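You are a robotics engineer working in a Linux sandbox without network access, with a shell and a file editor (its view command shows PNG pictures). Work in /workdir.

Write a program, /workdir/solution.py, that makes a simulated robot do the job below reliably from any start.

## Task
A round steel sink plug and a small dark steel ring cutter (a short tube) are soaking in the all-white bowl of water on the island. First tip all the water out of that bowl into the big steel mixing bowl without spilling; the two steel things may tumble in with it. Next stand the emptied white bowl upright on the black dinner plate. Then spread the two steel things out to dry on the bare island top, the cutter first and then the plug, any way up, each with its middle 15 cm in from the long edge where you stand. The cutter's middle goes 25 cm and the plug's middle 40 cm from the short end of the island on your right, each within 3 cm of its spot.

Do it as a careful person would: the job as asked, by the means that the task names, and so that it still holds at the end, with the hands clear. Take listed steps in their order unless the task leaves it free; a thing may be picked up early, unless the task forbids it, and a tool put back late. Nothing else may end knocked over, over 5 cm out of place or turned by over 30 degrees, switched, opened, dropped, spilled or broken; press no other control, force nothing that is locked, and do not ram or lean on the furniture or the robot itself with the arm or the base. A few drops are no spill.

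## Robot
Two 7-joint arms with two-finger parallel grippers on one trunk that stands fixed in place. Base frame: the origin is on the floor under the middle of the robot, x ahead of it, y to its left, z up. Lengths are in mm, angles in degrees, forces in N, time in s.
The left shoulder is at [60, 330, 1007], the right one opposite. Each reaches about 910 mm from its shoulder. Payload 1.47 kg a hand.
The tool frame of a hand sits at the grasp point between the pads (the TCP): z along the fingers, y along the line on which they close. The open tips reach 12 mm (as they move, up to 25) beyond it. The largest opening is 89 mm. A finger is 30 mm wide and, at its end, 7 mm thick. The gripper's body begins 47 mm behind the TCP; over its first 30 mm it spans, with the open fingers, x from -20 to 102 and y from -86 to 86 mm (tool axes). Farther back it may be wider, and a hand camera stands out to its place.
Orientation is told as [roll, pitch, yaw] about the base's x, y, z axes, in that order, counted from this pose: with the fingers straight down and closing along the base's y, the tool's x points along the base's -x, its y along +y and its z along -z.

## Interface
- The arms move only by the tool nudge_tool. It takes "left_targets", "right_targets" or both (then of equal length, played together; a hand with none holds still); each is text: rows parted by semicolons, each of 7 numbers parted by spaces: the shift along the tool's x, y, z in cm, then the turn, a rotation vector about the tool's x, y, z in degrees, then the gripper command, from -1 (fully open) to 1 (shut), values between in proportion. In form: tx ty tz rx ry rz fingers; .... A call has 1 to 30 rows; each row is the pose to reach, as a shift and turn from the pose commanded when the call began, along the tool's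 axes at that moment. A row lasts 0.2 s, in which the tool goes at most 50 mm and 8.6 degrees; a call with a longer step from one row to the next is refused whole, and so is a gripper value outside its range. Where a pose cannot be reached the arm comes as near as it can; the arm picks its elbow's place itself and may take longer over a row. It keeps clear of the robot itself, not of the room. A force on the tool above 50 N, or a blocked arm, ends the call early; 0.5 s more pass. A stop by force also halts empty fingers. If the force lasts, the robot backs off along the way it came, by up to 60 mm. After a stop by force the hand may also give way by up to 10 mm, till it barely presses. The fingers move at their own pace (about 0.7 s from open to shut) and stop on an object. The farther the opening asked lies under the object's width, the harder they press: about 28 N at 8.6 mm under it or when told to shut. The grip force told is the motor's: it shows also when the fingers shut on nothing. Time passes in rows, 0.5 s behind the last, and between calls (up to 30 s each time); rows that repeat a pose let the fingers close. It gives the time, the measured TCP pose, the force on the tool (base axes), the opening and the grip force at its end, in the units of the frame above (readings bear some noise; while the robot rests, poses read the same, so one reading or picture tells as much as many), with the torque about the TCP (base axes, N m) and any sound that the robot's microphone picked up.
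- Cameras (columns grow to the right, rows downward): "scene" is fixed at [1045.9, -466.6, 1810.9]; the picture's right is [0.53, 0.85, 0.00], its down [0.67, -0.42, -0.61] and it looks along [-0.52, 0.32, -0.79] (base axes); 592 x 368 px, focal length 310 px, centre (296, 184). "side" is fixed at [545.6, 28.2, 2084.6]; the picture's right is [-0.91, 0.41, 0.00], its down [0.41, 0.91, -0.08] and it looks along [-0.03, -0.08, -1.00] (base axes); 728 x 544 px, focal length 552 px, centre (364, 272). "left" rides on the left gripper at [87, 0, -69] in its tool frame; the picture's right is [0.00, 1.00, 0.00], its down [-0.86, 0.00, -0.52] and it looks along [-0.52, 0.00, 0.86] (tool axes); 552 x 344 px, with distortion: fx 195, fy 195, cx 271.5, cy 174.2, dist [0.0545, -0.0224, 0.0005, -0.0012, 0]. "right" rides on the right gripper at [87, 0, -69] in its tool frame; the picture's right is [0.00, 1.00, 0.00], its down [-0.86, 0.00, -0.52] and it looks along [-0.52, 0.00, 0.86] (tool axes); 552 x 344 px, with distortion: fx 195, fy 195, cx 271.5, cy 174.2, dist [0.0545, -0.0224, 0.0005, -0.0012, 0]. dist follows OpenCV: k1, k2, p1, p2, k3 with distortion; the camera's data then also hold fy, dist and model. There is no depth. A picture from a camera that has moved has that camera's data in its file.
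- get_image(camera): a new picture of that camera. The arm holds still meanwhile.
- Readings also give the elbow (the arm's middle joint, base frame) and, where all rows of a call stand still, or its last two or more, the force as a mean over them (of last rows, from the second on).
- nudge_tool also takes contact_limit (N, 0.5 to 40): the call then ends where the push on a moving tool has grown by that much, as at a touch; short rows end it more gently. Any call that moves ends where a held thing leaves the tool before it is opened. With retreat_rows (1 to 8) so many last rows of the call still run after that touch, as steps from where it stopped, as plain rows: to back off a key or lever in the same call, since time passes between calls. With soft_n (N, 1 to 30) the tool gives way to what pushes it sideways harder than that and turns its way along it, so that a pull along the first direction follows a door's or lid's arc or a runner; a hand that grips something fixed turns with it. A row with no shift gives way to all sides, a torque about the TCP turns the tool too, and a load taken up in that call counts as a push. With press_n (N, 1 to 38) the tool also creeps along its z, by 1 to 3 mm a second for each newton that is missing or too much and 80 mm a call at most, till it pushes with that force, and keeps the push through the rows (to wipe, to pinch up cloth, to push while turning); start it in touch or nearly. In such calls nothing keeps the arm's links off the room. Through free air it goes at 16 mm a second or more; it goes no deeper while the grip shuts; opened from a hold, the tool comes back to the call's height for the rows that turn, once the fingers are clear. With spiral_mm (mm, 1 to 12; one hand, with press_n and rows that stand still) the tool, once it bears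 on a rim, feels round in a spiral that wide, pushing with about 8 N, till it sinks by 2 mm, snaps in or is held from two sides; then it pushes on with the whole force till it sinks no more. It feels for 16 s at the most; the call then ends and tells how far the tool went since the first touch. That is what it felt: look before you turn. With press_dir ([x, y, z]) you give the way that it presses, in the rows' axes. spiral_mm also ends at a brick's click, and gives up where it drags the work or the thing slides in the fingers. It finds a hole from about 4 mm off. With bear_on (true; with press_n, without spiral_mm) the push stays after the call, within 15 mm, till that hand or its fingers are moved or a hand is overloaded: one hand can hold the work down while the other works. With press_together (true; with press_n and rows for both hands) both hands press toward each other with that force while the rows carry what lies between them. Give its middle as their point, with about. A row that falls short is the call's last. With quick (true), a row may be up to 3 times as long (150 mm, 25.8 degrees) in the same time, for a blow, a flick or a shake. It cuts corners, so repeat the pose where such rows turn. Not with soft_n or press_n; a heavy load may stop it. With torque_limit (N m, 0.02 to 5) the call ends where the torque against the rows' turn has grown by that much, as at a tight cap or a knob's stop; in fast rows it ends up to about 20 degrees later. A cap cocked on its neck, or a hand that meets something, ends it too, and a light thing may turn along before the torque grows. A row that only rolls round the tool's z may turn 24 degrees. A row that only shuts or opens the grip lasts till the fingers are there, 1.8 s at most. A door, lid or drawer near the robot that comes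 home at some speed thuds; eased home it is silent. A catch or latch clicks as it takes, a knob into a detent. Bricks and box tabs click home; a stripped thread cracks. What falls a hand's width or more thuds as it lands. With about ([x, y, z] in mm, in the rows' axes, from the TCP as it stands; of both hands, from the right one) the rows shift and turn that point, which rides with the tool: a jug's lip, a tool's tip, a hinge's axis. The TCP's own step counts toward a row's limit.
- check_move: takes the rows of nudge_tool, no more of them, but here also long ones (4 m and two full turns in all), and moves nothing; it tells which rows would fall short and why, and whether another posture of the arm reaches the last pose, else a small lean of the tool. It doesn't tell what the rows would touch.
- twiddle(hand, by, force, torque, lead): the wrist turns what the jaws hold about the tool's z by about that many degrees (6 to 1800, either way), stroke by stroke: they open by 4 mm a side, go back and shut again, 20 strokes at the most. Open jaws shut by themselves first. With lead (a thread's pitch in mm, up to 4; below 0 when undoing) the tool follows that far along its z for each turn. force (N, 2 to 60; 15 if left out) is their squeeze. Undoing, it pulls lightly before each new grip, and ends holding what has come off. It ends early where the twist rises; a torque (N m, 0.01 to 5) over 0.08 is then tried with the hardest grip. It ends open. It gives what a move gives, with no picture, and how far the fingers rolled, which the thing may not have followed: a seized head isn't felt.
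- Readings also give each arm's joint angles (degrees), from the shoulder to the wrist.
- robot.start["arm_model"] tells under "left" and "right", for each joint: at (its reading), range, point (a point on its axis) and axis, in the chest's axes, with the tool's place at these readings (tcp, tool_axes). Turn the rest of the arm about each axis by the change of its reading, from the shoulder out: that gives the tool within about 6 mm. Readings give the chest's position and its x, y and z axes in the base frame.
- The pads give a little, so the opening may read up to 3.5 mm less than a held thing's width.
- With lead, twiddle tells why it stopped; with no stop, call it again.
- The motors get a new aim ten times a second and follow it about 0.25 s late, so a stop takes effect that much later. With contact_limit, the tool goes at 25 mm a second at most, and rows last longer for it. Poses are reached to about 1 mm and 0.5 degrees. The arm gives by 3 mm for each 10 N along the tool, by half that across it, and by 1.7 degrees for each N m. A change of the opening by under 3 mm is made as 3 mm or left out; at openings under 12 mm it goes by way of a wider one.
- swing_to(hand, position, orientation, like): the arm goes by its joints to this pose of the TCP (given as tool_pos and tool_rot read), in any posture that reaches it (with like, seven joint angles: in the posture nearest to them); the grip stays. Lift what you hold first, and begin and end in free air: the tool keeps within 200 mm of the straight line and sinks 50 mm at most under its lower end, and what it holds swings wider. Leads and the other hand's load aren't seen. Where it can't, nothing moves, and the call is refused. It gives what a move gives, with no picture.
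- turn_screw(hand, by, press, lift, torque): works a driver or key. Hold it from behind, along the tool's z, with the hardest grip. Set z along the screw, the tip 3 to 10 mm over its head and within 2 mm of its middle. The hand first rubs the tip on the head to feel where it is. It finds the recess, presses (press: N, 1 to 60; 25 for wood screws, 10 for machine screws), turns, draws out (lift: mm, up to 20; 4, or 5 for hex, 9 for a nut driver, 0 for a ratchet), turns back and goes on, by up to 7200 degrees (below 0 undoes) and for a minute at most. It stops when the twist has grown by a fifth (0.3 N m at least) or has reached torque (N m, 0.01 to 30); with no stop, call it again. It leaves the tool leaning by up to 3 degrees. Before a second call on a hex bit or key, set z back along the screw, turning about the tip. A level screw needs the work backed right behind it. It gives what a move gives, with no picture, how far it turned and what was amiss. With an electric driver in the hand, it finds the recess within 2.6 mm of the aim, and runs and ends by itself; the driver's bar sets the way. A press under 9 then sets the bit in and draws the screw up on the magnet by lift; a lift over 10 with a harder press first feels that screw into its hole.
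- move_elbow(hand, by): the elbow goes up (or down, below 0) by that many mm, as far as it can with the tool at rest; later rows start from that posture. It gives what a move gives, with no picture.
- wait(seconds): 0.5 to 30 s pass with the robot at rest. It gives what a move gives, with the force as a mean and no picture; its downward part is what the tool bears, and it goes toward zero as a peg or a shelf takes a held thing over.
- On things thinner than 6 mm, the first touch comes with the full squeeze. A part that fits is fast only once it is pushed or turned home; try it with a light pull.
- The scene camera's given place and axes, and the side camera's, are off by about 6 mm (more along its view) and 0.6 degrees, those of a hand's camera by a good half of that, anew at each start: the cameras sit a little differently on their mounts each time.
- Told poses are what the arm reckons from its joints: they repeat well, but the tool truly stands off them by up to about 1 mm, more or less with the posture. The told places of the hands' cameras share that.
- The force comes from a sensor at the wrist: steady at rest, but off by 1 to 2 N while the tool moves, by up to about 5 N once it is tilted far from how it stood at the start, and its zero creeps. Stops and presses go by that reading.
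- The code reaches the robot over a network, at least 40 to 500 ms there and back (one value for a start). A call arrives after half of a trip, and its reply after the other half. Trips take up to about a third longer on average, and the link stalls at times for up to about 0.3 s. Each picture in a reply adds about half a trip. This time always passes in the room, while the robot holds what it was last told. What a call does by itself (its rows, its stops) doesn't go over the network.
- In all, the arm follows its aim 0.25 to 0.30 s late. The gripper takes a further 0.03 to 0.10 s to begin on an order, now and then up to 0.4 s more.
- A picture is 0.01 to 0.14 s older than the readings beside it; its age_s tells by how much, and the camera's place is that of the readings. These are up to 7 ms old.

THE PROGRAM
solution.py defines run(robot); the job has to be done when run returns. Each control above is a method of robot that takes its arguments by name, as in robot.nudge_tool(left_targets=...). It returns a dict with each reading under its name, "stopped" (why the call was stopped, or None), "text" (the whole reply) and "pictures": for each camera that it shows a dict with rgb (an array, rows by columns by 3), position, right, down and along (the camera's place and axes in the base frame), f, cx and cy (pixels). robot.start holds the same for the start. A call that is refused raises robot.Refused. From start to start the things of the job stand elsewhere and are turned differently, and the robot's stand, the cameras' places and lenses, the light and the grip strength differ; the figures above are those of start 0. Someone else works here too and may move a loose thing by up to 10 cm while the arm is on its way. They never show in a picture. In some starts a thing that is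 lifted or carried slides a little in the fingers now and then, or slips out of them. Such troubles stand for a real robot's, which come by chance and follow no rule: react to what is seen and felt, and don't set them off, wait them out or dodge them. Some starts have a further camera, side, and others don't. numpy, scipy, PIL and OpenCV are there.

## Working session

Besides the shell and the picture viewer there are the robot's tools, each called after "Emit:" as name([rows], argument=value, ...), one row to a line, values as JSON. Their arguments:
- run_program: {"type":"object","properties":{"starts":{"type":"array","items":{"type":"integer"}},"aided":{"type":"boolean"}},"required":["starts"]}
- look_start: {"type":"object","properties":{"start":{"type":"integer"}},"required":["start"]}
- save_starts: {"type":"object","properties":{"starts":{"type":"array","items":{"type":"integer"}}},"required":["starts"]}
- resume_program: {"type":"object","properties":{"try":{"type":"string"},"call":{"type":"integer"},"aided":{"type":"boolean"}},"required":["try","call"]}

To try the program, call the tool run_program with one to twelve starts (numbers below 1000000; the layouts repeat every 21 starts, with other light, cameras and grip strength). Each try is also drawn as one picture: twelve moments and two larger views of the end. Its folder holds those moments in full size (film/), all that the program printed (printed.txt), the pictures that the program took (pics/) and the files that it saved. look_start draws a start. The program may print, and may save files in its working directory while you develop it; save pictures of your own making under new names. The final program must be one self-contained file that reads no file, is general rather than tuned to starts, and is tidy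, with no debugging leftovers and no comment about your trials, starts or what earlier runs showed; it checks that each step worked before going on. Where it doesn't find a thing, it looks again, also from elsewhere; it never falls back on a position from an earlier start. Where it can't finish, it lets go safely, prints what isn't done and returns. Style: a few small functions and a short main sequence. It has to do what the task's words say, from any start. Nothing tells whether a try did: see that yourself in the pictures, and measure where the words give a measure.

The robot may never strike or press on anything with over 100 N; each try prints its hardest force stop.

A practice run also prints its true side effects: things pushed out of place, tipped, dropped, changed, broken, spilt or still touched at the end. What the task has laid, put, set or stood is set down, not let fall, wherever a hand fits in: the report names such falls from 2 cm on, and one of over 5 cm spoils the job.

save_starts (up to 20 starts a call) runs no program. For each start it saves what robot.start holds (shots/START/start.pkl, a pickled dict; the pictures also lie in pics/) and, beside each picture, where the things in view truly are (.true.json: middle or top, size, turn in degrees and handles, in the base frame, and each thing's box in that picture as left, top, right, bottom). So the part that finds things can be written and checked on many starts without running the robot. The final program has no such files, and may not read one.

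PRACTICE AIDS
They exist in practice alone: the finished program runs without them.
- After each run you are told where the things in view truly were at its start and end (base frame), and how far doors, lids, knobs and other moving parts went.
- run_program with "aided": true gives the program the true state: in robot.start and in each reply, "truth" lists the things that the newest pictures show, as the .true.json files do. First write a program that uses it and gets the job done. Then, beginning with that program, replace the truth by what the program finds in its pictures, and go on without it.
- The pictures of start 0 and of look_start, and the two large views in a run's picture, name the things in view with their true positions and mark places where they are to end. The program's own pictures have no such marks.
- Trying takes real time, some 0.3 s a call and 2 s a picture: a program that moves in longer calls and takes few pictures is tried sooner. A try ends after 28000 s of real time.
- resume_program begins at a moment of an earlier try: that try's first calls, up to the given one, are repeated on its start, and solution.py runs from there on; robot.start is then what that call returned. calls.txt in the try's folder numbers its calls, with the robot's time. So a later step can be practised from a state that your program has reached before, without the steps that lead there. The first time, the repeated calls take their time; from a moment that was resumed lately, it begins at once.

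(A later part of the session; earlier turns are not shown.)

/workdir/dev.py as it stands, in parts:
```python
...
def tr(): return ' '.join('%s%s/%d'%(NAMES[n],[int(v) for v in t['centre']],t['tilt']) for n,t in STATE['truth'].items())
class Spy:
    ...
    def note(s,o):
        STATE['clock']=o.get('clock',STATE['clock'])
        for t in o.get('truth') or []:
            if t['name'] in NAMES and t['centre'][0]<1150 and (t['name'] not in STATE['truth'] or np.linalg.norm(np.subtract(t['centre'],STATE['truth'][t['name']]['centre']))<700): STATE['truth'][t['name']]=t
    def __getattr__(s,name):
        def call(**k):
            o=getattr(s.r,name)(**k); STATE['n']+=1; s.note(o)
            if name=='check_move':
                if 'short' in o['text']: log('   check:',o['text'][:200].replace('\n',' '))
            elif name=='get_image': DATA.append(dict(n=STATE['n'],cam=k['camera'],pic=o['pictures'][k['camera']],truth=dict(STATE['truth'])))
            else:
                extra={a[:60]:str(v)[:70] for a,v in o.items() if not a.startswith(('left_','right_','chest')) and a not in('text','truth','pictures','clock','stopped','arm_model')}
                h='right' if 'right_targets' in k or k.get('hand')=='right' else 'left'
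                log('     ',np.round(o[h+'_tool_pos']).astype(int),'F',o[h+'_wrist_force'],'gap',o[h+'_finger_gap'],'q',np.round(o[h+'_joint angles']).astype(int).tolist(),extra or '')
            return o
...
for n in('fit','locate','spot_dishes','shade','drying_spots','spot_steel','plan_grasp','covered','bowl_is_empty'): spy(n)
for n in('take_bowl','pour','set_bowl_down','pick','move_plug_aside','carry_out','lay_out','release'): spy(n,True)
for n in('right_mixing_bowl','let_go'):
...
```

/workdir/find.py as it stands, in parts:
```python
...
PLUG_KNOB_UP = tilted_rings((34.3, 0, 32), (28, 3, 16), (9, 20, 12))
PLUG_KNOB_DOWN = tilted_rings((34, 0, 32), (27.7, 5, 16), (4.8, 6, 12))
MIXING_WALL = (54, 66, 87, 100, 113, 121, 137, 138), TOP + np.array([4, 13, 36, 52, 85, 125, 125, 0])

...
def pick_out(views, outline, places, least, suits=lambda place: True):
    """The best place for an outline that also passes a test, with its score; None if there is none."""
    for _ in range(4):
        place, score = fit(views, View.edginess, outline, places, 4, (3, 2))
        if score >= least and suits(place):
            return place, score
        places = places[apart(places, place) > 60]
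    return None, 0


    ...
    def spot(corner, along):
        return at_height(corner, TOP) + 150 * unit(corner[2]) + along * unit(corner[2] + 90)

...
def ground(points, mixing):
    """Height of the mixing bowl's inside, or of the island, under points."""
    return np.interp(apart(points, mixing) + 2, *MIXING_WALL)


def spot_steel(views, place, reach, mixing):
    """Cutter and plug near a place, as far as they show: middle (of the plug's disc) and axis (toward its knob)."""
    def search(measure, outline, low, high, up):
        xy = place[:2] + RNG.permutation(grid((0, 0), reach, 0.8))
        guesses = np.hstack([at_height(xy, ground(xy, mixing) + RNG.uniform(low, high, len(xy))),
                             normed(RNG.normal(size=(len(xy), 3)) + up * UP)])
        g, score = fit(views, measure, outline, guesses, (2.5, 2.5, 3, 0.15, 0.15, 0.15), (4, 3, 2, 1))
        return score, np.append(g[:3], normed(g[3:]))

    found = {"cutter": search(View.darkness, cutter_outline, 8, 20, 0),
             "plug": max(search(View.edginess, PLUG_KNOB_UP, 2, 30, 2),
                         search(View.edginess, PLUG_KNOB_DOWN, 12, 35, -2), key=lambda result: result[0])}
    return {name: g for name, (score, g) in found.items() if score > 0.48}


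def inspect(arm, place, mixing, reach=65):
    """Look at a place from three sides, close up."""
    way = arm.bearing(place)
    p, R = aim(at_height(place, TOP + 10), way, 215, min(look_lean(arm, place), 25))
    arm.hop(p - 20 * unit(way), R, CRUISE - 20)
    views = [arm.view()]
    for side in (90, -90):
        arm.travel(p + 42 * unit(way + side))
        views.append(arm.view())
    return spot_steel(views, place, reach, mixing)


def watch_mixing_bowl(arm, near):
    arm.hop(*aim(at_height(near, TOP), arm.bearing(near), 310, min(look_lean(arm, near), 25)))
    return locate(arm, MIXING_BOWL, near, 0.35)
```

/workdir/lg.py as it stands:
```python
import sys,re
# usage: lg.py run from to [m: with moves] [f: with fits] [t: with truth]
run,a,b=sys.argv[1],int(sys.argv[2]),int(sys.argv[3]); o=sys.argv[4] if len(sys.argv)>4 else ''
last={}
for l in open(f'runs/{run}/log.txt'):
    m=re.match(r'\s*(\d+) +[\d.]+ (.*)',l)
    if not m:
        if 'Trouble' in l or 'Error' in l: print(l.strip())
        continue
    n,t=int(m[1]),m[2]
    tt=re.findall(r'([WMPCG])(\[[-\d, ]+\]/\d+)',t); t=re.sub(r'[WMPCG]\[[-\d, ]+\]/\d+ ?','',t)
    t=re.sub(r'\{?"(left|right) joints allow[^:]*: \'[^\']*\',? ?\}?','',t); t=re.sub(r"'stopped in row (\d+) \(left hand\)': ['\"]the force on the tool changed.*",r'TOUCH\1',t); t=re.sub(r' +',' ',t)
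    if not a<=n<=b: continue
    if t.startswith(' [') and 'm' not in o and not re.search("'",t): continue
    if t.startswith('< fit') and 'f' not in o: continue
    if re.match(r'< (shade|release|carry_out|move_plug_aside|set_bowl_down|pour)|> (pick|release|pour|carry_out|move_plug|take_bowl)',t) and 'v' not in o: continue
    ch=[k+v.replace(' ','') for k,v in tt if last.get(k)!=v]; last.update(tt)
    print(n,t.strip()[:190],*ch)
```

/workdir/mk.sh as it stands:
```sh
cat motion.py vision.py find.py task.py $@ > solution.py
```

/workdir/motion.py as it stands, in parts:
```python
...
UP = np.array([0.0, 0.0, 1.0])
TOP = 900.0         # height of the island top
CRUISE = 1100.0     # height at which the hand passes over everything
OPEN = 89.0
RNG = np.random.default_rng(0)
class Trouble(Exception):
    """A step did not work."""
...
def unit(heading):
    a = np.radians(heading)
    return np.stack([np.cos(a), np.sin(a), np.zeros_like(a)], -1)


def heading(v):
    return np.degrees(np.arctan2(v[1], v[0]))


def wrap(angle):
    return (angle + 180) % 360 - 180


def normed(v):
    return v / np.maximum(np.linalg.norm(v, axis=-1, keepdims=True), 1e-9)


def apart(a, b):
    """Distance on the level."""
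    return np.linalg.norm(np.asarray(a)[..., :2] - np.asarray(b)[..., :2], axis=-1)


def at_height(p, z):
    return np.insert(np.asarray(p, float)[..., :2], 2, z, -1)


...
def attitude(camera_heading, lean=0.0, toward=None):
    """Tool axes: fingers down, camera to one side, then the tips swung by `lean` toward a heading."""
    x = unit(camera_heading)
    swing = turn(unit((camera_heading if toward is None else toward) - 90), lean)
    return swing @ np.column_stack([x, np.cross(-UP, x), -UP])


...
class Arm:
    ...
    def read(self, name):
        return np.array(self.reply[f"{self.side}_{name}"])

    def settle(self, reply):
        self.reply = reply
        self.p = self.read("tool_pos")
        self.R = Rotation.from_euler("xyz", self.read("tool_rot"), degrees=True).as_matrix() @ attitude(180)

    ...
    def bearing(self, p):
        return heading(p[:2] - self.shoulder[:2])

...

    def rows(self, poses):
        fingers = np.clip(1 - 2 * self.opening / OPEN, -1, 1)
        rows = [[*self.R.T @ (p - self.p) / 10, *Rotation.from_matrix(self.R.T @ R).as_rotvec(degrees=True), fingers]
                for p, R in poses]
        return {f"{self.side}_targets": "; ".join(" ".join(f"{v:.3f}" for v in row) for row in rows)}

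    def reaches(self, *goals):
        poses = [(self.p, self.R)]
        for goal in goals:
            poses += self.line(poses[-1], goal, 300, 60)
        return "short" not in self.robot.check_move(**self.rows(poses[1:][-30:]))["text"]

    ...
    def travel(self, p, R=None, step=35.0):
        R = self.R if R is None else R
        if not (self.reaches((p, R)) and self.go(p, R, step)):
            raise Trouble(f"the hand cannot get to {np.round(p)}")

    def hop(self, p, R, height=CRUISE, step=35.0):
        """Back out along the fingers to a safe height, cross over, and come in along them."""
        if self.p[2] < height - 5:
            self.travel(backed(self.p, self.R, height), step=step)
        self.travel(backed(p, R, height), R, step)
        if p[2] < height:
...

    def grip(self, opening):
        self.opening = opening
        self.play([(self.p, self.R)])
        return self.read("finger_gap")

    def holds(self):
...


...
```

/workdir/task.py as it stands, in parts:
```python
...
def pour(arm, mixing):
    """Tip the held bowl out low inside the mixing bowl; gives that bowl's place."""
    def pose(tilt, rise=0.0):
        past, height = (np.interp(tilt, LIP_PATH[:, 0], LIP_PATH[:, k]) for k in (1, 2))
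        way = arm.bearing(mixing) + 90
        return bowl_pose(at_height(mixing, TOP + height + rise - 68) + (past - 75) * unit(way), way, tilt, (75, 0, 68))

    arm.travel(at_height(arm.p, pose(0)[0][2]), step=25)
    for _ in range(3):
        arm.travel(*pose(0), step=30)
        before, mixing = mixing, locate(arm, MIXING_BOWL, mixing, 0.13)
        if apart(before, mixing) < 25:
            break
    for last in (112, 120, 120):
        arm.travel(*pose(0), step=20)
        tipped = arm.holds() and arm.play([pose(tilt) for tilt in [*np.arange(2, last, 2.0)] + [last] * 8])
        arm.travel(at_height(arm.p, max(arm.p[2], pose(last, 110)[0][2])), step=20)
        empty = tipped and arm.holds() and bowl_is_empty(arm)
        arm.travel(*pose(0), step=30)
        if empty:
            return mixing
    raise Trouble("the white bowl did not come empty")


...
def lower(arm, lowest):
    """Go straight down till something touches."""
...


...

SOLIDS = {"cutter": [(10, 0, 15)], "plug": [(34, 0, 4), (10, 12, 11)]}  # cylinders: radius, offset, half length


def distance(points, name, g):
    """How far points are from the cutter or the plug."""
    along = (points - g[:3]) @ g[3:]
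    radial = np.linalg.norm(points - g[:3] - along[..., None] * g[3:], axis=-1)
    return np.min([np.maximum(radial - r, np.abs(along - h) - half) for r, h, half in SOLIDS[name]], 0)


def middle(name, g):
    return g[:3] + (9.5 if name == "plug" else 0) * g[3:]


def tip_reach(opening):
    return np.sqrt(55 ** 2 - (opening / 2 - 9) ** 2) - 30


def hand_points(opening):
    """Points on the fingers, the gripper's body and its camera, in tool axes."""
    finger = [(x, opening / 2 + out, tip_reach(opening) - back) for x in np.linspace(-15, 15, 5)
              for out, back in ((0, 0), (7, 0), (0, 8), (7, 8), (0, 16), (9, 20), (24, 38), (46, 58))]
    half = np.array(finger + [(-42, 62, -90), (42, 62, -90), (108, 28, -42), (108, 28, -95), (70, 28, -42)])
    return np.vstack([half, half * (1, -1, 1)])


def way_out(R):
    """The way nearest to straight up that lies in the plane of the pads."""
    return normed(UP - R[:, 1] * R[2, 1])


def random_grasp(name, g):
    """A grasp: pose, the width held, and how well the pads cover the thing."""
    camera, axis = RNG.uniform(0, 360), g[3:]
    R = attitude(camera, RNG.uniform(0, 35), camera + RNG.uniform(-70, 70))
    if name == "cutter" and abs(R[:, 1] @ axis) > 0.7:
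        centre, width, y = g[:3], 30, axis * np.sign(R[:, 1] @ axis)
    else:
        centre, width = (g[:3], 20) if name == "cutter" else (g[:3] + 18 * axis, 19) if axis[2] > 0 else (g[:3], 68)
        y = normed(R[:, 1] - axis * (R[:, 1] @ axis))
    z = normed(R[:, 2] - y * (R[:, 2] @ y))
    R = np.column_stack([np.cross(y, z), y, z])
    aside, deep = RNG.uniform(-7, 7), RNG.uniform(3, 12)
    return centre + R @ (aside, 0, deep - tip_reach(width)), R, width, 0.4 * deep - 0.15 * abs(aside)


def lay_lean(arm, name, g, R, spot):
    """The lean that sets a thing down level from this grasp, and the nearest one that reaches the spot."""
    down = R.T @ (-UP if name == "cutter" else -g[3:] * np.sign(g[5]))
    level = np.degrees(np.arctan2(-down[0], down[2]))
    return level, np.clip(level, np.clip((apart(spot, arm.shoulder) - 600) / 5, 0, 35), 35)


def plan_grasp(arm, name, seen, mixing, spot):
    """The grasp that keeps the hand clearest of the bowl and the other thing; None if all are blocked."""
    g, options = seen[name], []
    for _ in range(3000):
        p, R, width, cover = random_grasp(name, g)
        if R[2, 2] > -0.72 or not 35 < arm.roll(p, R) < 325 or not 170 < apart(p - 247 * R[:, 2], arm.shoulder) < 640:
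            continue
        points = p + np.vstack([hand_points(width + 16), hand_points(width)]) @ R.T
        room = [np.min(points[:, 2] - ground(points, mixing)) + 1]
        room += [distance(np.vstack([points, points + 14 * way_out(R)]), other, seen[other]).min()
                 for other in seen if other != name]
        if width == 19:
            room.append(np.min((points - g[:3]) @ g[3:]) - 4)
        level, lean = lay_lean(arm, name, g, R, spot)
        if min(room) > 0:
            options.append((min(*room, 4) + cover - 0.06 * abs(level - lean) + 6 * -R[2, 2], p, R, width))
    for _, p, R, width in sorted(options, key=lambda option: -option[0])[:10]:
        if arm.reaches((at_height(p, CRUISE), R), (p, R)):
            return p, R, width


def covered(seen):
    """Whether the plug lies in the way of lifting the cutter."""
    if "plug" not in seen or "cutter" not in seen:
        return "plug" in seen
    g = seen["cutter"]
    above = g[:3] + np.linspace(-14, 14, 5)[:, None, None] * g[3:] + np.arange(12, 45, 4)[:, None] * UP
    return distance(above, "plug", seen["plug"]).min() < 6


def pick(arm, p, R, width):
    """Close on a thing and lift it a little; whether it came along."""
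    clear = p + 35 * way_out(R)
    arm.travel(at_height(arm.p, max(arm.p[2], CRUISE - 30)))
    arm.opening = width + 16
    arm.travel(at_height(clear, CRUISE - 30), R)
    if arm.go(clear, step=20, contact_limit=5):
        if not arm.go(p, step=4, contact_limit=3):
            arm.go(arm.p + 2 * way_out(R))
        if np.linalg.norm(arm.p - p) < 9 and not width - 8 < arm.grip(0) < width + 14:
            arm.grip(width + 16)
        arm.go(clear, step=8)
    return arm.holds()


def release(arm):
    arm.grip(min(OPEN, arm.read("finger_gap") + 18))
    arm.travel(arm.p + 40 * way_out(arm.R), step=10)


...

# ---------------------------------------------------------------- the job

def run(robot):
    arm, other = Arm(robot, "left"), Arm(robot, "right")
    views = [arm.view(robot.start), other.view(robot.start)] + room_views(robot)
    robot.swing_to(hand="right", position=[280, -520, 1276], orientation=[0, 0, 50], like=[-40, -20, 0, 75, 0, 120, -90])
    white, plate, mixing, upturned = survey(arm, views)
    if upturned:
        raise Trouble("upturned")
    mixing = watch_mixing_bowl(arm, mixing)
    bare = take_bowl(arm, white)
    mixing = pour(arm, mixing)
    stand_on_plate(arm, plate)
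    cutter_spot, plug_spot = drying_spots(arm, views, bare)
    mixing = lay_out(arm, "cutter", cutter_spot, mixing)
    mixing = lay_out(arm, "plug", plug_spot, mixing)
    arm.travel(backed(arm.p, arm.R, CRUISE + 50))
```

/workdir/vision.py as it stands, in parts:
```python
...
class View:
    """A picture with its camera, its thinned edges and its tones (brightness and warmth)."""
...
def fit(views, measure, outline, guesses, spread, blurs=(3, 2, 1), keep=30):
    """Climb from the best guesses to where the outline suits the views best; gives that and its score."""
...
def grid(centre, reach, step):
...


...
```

```bash
cd /workdir && python3 - <<'EOF'
s=open('motion.py').read()
a=s.index("    def rows(self"); b=s.index("    def reaches")
s=s[:a]+'''    def rows(self, poses):
        rows, spin = [], np.zeros(3)
        for p, R in poses:
            before, spin = spin, Rotation.from_matrix(self.R.T @ R).as_rotvec(degrees=True)
            if np.linalg.norm(spin - before) > 180:
                spin = spin - 360 * normed(spin)
            rows.append([*self.R.T @ (p - self.p) / 10, *spin, 1 - 2 * self.opening / OPEN])
        return {f"{self.side}_targets": "; ".join(" ".join(f"{v:.3f}" for v in row) for row in rows)}

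'''+s[b:]
s=s.replace('''    def grip(self, opening):
        self.opening = opening
''','''    def rise(self, height, step=35.0):
        self.travel(at_height(self.p, max(self.p[2], height)), step=step)

    def swing(self, p, R, posture):
        angles = Rotation.from_matrix(R @ attitude(180).T).as_euler("xyz", degrees=True)
        self.settle(self.robot.swing_to(hand=self.side, position=p, orientation=angles.tolist(), like=posture))

    def grip(self, opening):
        self.opening = min(opening, OPEN)
''')
open('motion.py','w').write(s)

s=open('find.py').read()
s=s.replace('''        if score >= least and suits(place):
            return place, score
''','''        if score < least:
            break
        if suits(place):
            return place, score
''')
a=s.index("def spot_steel"); b=s.index("def inspect")
s=s[:a]+'''def distance(points, name, g):
    """How far points are from the cutter or the plug."""
    along = (points - g[:3]) @ g[3:]
    radial = np.linalg.norm(points - g[:3] - along[..., None] * g[3:], axis=-1)
    return np.min([np.maximum(radial - r, np.abs(along - h) - half) for r, h, half in SOLIDS[name]], 0)


def spot_steel(views, place, reach, mixing):
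    """Cutter and plug near a place, as far as they show: middle (of the plug's disc) and axis (toward its knob)."""
    def search(measure, outline, low, high, up):
        xy = place[:2] + grid((0, 0), reach, reach / 80)
        guesses = np.hstack([at_height(xy, ground(xy, mixing) + RNG.uniform(low, high, len(xy))),
                             normed(RNG.normal(size=(len(xy), 3)) + up * UP)])
        g, score = fit(views, measure, outline, guesses[free(guesses[:, :3], 10)],
                       (2.5, 2.5, 3, 0.15, 0.15, 0.15), (4, 3, 2, 1))
        g[2] = max(g[2], ground(g, mixing) + low)
        return score * free(g[:3], 4), np.append(g[:3], normed(g[3:]))

    def free(points, margin):
        return distance(points, "plug", seen["plug"]) > margin if seen else np.isfinite(points[..., 0])

    seen = {}
    score, plug = max(search(View.edginess, PLUG_KNOB_UP, 3, 30, 2),
                      search(View.edginess, PLUG_KNOB_DOWN, 15, 35, -2), key=lambda result: result[0])
    if score > 0.48:
        seen["plug"] = plug
    score, cutter = search(View.darkness, cutter_outline, 9, 20, 0)
    if score > 0.5:
        seen["cutter"] = cutter
    return seen


'''+s[b:]
s=s.replace("MIXING_WALL = ",'''SOLIDS = {"cutter": [(10, 0, 15)], "plug": [(34, 0, 4), (10, 12, 11)]}      # cylinders: radius, offset, half length
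MIXING_WALL = ''')
open('find.py','w').write(s)

s=open('task.py').read()
a=s.index("SOLIDS = "); b=s.index("def middle")
s=s[:a]+s[b:]
s=s.replace("    arm.travel(at_height(arm.p, pose(0)[0][2]), step=25)","    arm.rise(pose(0)[0][2], 25)").replace("arm.travel(at_height(arm.p, max(arm.p[2], pose(last, 110)[0][2])), step=20)","arm.rise(pose(last, 110)[0][2], 20)")
s=s.replace('''    aside, deep = RNG.uniform(-7, 7), RNG.uniform(3, 12)
''','''    aside, deep = RNG.uniform(-9, 9), RNG.uniform(-5 if width == 30 else 1, 11)
''').replace("arm.shoulder) < 640","arm.shoulder) < 650")
a=s.index("def lay_lean"); b=s.index("def plan_grasp")
s=s[:a]+'''def level_lean(name, g, R):
    """The hand's lean that sets a thing down level from this grasp."""
    down = R.T @ (-UP if name == "cutter" else -g[3:] * np.sign(g[5]))
    return np.degrees(np.arctan2(-down[0], down[2]))


def leans_at(arm, spot):
    """The least and the most that the hand may lean when it sets something down at a spot."""
    return np.clip((apart(spot, arm.shoulder) - 600) / 5, 0, 30), 35


'''+s[b:]
s=s.replace("def plan_grasp(arm, name, seen, mixing, spot):","def plan_grasp(arm, name, seen, mixing, leans):").replace('''        level, lean = lay_lean(arm, name, g, R, spot)
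''','''        level = level_lean(name, g, R)
''').replace("abs(level - lean)","abs(level - np.clip(level, *leans))")
s=s.replace("    arm.travel(at_height(arm.p, max(arm.p[2], CRUISE - 30)))\n    arm.opening = width + 16","    arm.rise(CRUISE - 30)\n    arm.opening = width + 16")
a=s.index("def release"); b=s.index("# ---------------------------------------------------------------- the job")
s=s[:a]+'''def shift(arm, name, g, grasp, spot, camera_heading, leans):
    """Pick a thing and set it down at a spot; gives the place where to look for it."""
    p, R, _ = grasp
    if not pick(arm, *grasp):
        return g[:2]
    lay = attitude(camera_heading, np.clip(level_lean(name, g, R), *leans))
    above = at_height(spot - lay @ R.T @ (middle(name, g) - p), TOP + 72)
    arm.rise(CRUISE, 25)
    if not arm.holds():
        return g[:2]
    arm.hop(above, lay, step=30)
    if arm.holds():
        lower(arm, TOP + 15)
        arm.grip(arm.read("finger_gap") + 12)
        arm.travel(arm.p + 40 * UP, step=10)
    return spot[:2]


def move_plug_aside(arm, seen, mixing):
    """Lay the plug across the mixing bowl's floor from the cutter, with the hand's camera to the inside."""
    inward = heading(seen.get("cutter", seen["plug"])[:2] - mixing)
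    grasp = plan_grasp(arm, "plug", seen, mixing, (8, 15))
    if grasp:
        shift(arm, "plug", seen["plug"], grasp, at_height(mixing, TOP) - 26 * unit(inward),
              inward + np.clip(wrap(arm.bearing(mixing) - inward), -55, 55), (8, 15))


def lay_out(arm, name, spot, mixing):
    """Bring a steel thing to its spot from wherever it is, till it is seen there; gives the mixing bowl's place."""
    places, shifts, leans = [mixing], 0, leans_at(arm, spot)
    for _ in range(14):
        places = places or [mixing + (spot[:2] - mixing) * share for share in (1, 0.75, 0.5, 0)]
        place, arm.opening = places.pop(0), OPEN
        inside = apart(place, mixing) < 100
        if inside:
            arm.rise(CRUISE)
            place = mixing = watch_mixing_bowl(arm, mixing)
        seen = inspect(arm, place, mixing, 65 if inside else 110)
        if name in seen and apart(middle(name, seen[name]), spot) < 17:
            return mixing
        grasp = name in seen and not (name == "cutter" and covered(seen)) and plan_grasp(arm, name, seen, mixing, leans)
        if grasp:
            places = [shift(arm, name, seen[name], grasp, spot, arm.bearing(spot), leans)]
        elif name == "cutter" and inside and "plug" in seen and shifts < 4:
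            move_plug_aside(arm, seen, mixing)
            places, shifts = [mixing], shifts + 1
        elif name in seen:
            places = [seen[name][:2]]
    raise Trouble(f"the {name} is not on its spot")


'''+s[b:]
s=s.replace('''    if "plug" not in seen or "cutter" not in seen:
        return "plug" in seen
''','').replace('''return distance(above, "plug", seen["plug"]).min() < 6''','''return "plug" in seen and distance(above, "plug", seen["plug"]).min() < 6''')
s=s.replace('''    robot.swing_to(hand="right", position=[280, -520, 1276], orientation=[0, 0, 50], like=[-40, -20, 0, 75, 0, 120, -90])
''','''    other.swing([280, -520, 1276], attitude(230), [-40, -20, 0, 75, 0, 120, -90])
    arm.swing([450, 300, 1230], attitude(0, 25), [0, -25, 0, 110, 0, 70, 0])
''')
open('task.py','w').write(s)
s=open('dev.py').read()
s=s.replace("'carry_out','lay_out','release'","'shift','lay_out'").replace(",extra or '')",",extra or '',tr())")
s=s.replace("<700): STATE","<350): STATE").replace(" and t['centre'][0]<1150","")
open('dev.py','w').write(s)
s=open('lg.py').read()
s=s.replace("carry_out","shift")
open('lg.py','w').write(s)
EOF
sh mk.sh dev.py; python3 -c "import solution"
```

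```text
(no output)
```

Emit:
run_program(starts=[4,12,5,1], aided=true)

```text
start 4: the program ran to its end; ended at 311 s after 229 calls; force stops 0; side effects: none; picture: runs/010_start4/film.png
truly, at the start (base frame, mm): cereal bowl middle [560.0, 70.0, 934.0], turned -90.0 degrees; steel mixing bowl middle [464.0, 406.0, 962.0], turned 171.0 degrees; dinner plate middle [780.0, 0.0, 912.0], turned -90.0 degrees; dark steel cookie cutter middle [560.0, 48.0, 930.0], turned -90.0 degrees; concrete island top top [764.0, 730.0, 900.0], turned -90.0 degrees; plug middle [560.0, 70.0, 921.0], turned -90.0 degrees
truly, at the end (base frame, mm): cereal bowl middle [791.0, 3.0, 940.0], turned -91.0 degrees; steel mixing bowl middle [463.0, 404.0, 962.0], turned 171.0 degrees; dinner plate middle [780.0, 0.0, 912.0], turned -90.0 degrees; dark steel cookie cutter middle [430.0, -111.0, 910.0], turned -50.0 degrees; concrete island top top [764.0, 730.0, 900.0], turned -90.0 degrees; plug middle [426.0, 41.0, 913.0], turned 140.0 degrees
truly, parts that move: top right island unit pan drawer slides from 0 (shut) to 685 (open) mm: 0 at the start, 0 to 0 on the way, 0 at the end; middle right island unit pan drawer slides from 0 (shut) to 685 (open) mm: 0 at the start, 0 to 0 on the way, 0 at the end

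start 12: the program ran to its end; ended at 129 s after 62 calls; force stops 0; side effects: none; picture: runs/010_start12/film.png
truly, at the start (base frame, mm): cereal bowl middle [410.0, -180.0, 934.0], turned -90.0 degrees; steel mixing bowl middle [342.0, 276.0, 962.0], turned 5.0 degrees; dinner plate middle [630.0, -250.0, 912.0], turned -90.0 degrees; dark steel cookie cutter middle [410.0, -202.0, 930.0], turned -90.0 degrees; concrete island top top [614.0, 480.0, 900.0], turned -90.0 degrees; plug middle [410.0, -180.0, 921.0], turned -90.0 degrees; teaspoon middle [590.0, -10.0, 907.0], turned -10.0 degrees
truly, at the end (base frame, mm): cereal bowl middle [635.0, -251.0, 940.0], turned -79.0 degrees; steel mixing bowl middle [342.0, 276.0, 962.0], turned 5.0 degrees; dinner plate middle [630.0, -250.0, 912.0], turned -90.0 degrees; dark steel cookie cutter middle [337.0, 237.0, 914.0], turned -180.0 degrees; concrete island top top [614.0, 480.0, 900.0], turned -90.0 degrees; plug middle [352.0, 299.0, 920.0], turned 54.0 degrees
^^
  File "solution.py", line 145, in hop
    self.travel(backed(p, R, height), R, step)
    ~~~~~~~~~~~^^^^^^^^^^^^^^^^^^^^^^^^^^^^^^^
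  File "solution.py", line 139, in travel
    raise Trouble(f"the hand cannot get to {np.round(p)}")
<run_path>.Trouble: the hand cannot get to [ 681.  -24. 1230.]

start 5: the program ran to its end; ended at 349 s after 202 calls; force stops 0; side effects: none; picture: runs/010_start5/film.png
truly, at the start (base frame, mm): cereal bowl middle [452.0, 481.0, 934.0], turned -45.0 degrees; steel mixing bowl middle [134.0, 658.0, 962.0], turned 163.0 degrees; dinner plate middle [658.0, 587.0, 912.0], turned -45.0 degrees; dark steel cookie cutter middle [468.0, 465.0, 930.0], turned -45.0 degrees; concrete island top top [130.0, 1092.0, 900.0], turned -45.0 degrees; plug middle [452.0, 481.0, 921.0], turned -45.0 degrees
truly, at the end (base frame, mm): cereal bowl middle [661.0, 589.0, 940.0], turned -43.0 degrees; steel mixing bowl middle [134.0, 656.0, 962.0], turned 160.0 degrees; dinner plate middle [658.0, 587.0, 912.0], turned -45.0 degrees; dark steel cookie cutter middle [528.0, 297.0, 910.0], turned -94.0 degrees; concrete island top top [130.0, 1092.0, 900.0], turned -45.0 degrees; plug middle [419.0, 403.0, 913.0], turned -3.0 degrees
truly, parts that move: top right island unit pan drawer slides from 0 (shut) to 685 (open) mm: 0 at the start, 0 to 0 on the way, 0 at the end; middle right island unit pan drawer slides from 0 (shut) to 685 (open) mm: 0 at the start, 0 to 0 on the way, 0 at the end; right middle island unit door turns from 0 (shut) to 108 (open) degrees: 0 at the start, 0 to 0 on the way, 0 at the end

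start 1: the program ran to its end; ended at 409 s after 228 calls; force stops 0; side effects: none; picture: runs/010_start1/film.png
truly, at the start (base frame, mm): cereal bowl middle [610.0, 20.0, 934.0], turned -90.0 degrees; steel mixing bowl middle [545.0, 312.0, 962.0], turned 96.0 degrees; dinner plate middle [830.0, -50.0, 912.0], turned -90.0 degrees; dark steel cookie cutter middle [610.0, -2.0, 930.0], turned -90.0 degrees; concrete island top top [814.0, 680.0, 900.0], turned -90.0 degrees; plug middle [610.0, 20.0, 921.0], turned -90.0 degrees
truly, at the end (base frame, mm): cereal bowl middle [824.0, -40.0, 940.0], turned -86.0 degrees; steel mixing bowl middle [545.0, 312.0, 962.0], turned 95.0 degrees; dinner plate middle [830.0, -50.0, 912.0], turned -90.0 degrees; dark steel cookie cutter middle [531.0, -154.0, 910.0], turned -136.0 degrees; concrete island top top [814.0, 680.0, 900.0], turned -90.0 degrees; plug middle [529.0, -2.0, 913.0], turned 130.0 degrees
truly, parts that move: top right island unit pan drawer slides from 0 (shut) to 685 (open) mm: 0 at the start, 0 to 0 on the way, 0 at the end; middle right island unit pan drawer slides from 0 (shut) to 685 (open) mm: 0 at the start, 0 to 0 on the way, 0 at the end
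```

```bash
cd /workdir && ls && wc -l *.py && cat motion.py
```

```text
base.py
camlib.py
dev.py
e1.py
e2.py
find.py
kin.py
lg.py
lst.py
mk.sh
motion.py
pics
pics.py
runs
sheet.py
shots
solution.py
start0
t1.py
t10.py
t11.py
t12.py
t13.py
t14.py
t15.py
t16.py
t17.py
t2.py
t3.py
t4.py
t5.py
t6.py
t7.py
t8.py
t9.py
task.py
v
vision.py
vision_old.py
    51 base.py
    19 camlib.py
    50 dev.py
    40 e1.py
    51 e2.py
   168 find.py
    32 kin.py
    18 lg.py
     9 lst.py
   166 motion.py
     8 pics.py
    14 sheet.py
   783 solution.py
    23 t1.py
    12 t10.py
    38 t11.py
    21 t12.py
     8 t13.py
    22 t14.py
    26 t15.py
    18 t16.py
     9 t17.py
    14 t2.py
    15 t3.py
    25 t4.py
     9 t5.py
    22 t6.py
    16 t7.py
    22 t8.py
    24 t9.py
   264 task.py
   135 vision.py
   104 vision_old.py
  2236 total
"""Empty the white bowl into the mixing bowl, stand it on the plate, lay the cutter and the plug out to dry.

Lengths are in mm and angles in degrees, in the base frame. A pose is a TCP place p and tool axes R.
"""
import cv2
import numpy as np
from scipy.spatial.transform import Rotation

UP = np.array([0.0, 0.0, 1.0])
TOP = 900.0         # height of the island top
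CRUISE = 1100.0     # height at which the hand passes over everything
OPEN = 89.0
RNG = np.random.default_rng(0)


class Trouble(Exception):
    """A step did not work."""


# ---------------------------------------------------------------- geometry and motion

def unit(heading):
    a = np.radians(heading)
    return np.stack([np.cos(a), np.sin(a), np.zeros_like(a)], -1)


def heading(v):
    return np.degrees(np.arctan2(v[1], v[0]))


def wrap(angle):
    return (angle + 180) % 360 - 180


def normed(v):
    return v / np.maximum(np.linalg.norm(v, axis=-1, keepdims=True), 1e-9)


def apart(a, b):
    """Distance on the level."""
    return np.linalg.norm(np.asarray(a)[..., :2] - np.asarray(b)[..., :2], axis=-1)


def at_height(p, z):
    return np.insert(np.asarray(p, float)[..., :2], 2, z, -1)


def turn(axis, angle):
    return Rotation.from_rotvec(np.multiply(axis, angle), degrees=True).as_matrix()


def attitude(camera_heading, lean=0.0, toward=None):
    """Tool axes: fingers down, camera to one side, then the tips swung by `lean` toward a heading."""
    x = unit(camera_heading)
    swing = turn(unit((camera_heading if toward is None else toward) - 90), lean)
    return swing @ np.column_stack([x, np.cross(-UP, x), -UP])


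def yaw_and_lean(R):
    """Tool axes as the camera's heading and a lean (rotation vector) that turns along with it."""
    lean = normed(np.cross(-UP, R[:, 2])) * np.degrees(np.arccos(np.clip(-R[2, 2], -1, 1)))
    yaw = heading(turn(lean, -1) @ R[:, 0])
    return yaw, turn(UP, -yaw) @ lean


class Arm:
    """One arm, with the pose and the opening last asked of it."""

    def __init__(self, robot, side):
        self.robot, self.side, self.opening = robot, side, OPEN
        self.shoulder = np.add(robot.start["chest position"], robot.start["arm_model"][side]["point"][0])
        self.settle(robot.start)
        self.mount = mount_error(robot.start["pictures"][side], self.p, self.R)

    def read(self, name):
        return np.array(self.reply[f"{self.side}_{name}"])

    def settle(self, reply):
        self.reply = reply
        self.p = self.read("tool_pos")
        self.R = Rotation.from_euler("xyz", self.read("tool_rot"), degrees=True).as_matrix() @ attitude(180)

    def view(self, reply=None):
        reply = reply or self.robot.get_image(camera=self.side)
        return View(reply["pictures"][self.side], self.R @ self.mount)

    def bearing(self, p):
        return heading(p[:2] - self.shoulder[:2])

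    def roll(self, p, R):
        """The last joint's turn, 0 to 360, from its dead spot where the camera faces the shoulder."""
        return (yaw_and_lean(R)[0] - self.bearing(p - 247 * R[:, 2]) + 180) % 360

    def line(self, start, end, step, swing):
        """Poses from start to end, eased, with the wrist turning the way that its range allows."""
        (p0, R0), (p1, R1) = start, end
        (yaw0, lean0), (yaw1, lean1) = yaw_and_lean(R0), yaw_and_lean(R1)
        roll0, roll1 = self.roll(p0, R0), self.roll(p1, R1)
        if p0 is self.p:
            joint = self.read("joint angles")[6] + 180
            roll0 = joint + wrap(roll0 - joint)
        yaw = roll1 - roll0 + wrap(yaw1 - yaw0 - roll1 + roll0)
        size = max(np.linalg.norm(p1 - p0) / step, (abs(yaw) + np.linalg.norm(lean1 - lean0)) / swing)
        return [(p0 + (p1 - p0) * s, turn(UP, yaw0 + yaw * s) @ turn(lean0 + (lean1 - lean0) * s, 1) @ attitude(0))
                for s in (1 - np.cos(np.linspace(0, np.pi, int(1.6 * size) + 2)[1:])) / 2]

    def rows(self, poses):
        rows, spin = [], np.zeros(3)
        for p, R in poses:
            before, spin = spin, Rotation.from_matrix(self.R.T @ R).as_rotvec(degrees=True)
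            if np.linalg.norm(spin - before) > 180:
                spin = spin - 360 * normed(spin)
            rows.append([*self.R.T @ (p - self.p) / 10, *spin, 1 - 2 * self.opening / OPEN])
        return {f"{self.side}_targets": "; ".join(" ".join(f"{v:.3f}" for v in row) for row in rows)}

    def reaches(self, *goals):
        poses = [(self.p, self.R)]
        for goal in goals:
            poses += self.line(poses[-1], goal, 300, 60)
        return "short" not in self.robot.check_move(**self.rows(poses[1:][-30:]))["text"]

    def play(self, poses, **options):
        """Run the poses; False where a touch or a block ended them."""
        for i in range(0, len(poses), 30):
            p, R = poses[i:i + 30][-1]
            self.settle(self.robot.nudge_tool(**self.rows(poses[i:i + 30]), **options))
            if self.reply["stopped"] or np.linalg.norm(self.p - p) > 8:
                return False
            self.p, self.R = p, R
        return True

    def go(self, p, R=None, step=35.0, swing=7.0, **options):
        goal = (np.array(p, float), self.R if R is None else R)
        return self.play(self.line((self.p, self.R), goal, step, swing), **options)

    def travel(self, p, R=None, step=35.0):
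        R = self.R if R is None else R
        if not (self.reaches((p, R)) and self.go(p, R, step)):
            raise Trouble(f"the hand cannot get to {np.round(p)}")

    def hop(self, p, R, height=CRUISE, step=35.0):
        """Back out along the fingers to a safe height, cross over, and come in along them."""
        if self.p[2] < height - 5:
            self.travel(backed(self.p, self.R, height), step=step)
        self.travel(backed(p, R, height), R, step)
        if p[2] < height:
            self.travel(p, step=step)

    def rise(self, height, step=35.0):
        self.travel(at_height(self.p, max(self.p[2], height)), step=step)

    def swing(self, p, R, posture):
        angles = Rotation.from_matrix(R @ attitude(180).T).as_euler("xyz", degrees=True)
        self.settle(self.robot.swing_to(hand=self.side, position=p, orientation=angles.tolist(), like=posture))

    def grip(self, opening):
        self.opening = min(opening, OPEN)
        self.play([(self.p, self.R)])
        return self.read("finger_gap")

    def holds(self):
        return self.opening == 0 and self.read("finger_gap") > 3


def backed(p, R, height):
    return p + R[:, 2] * max(0, height - p[2]) / R[2, 2]
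```

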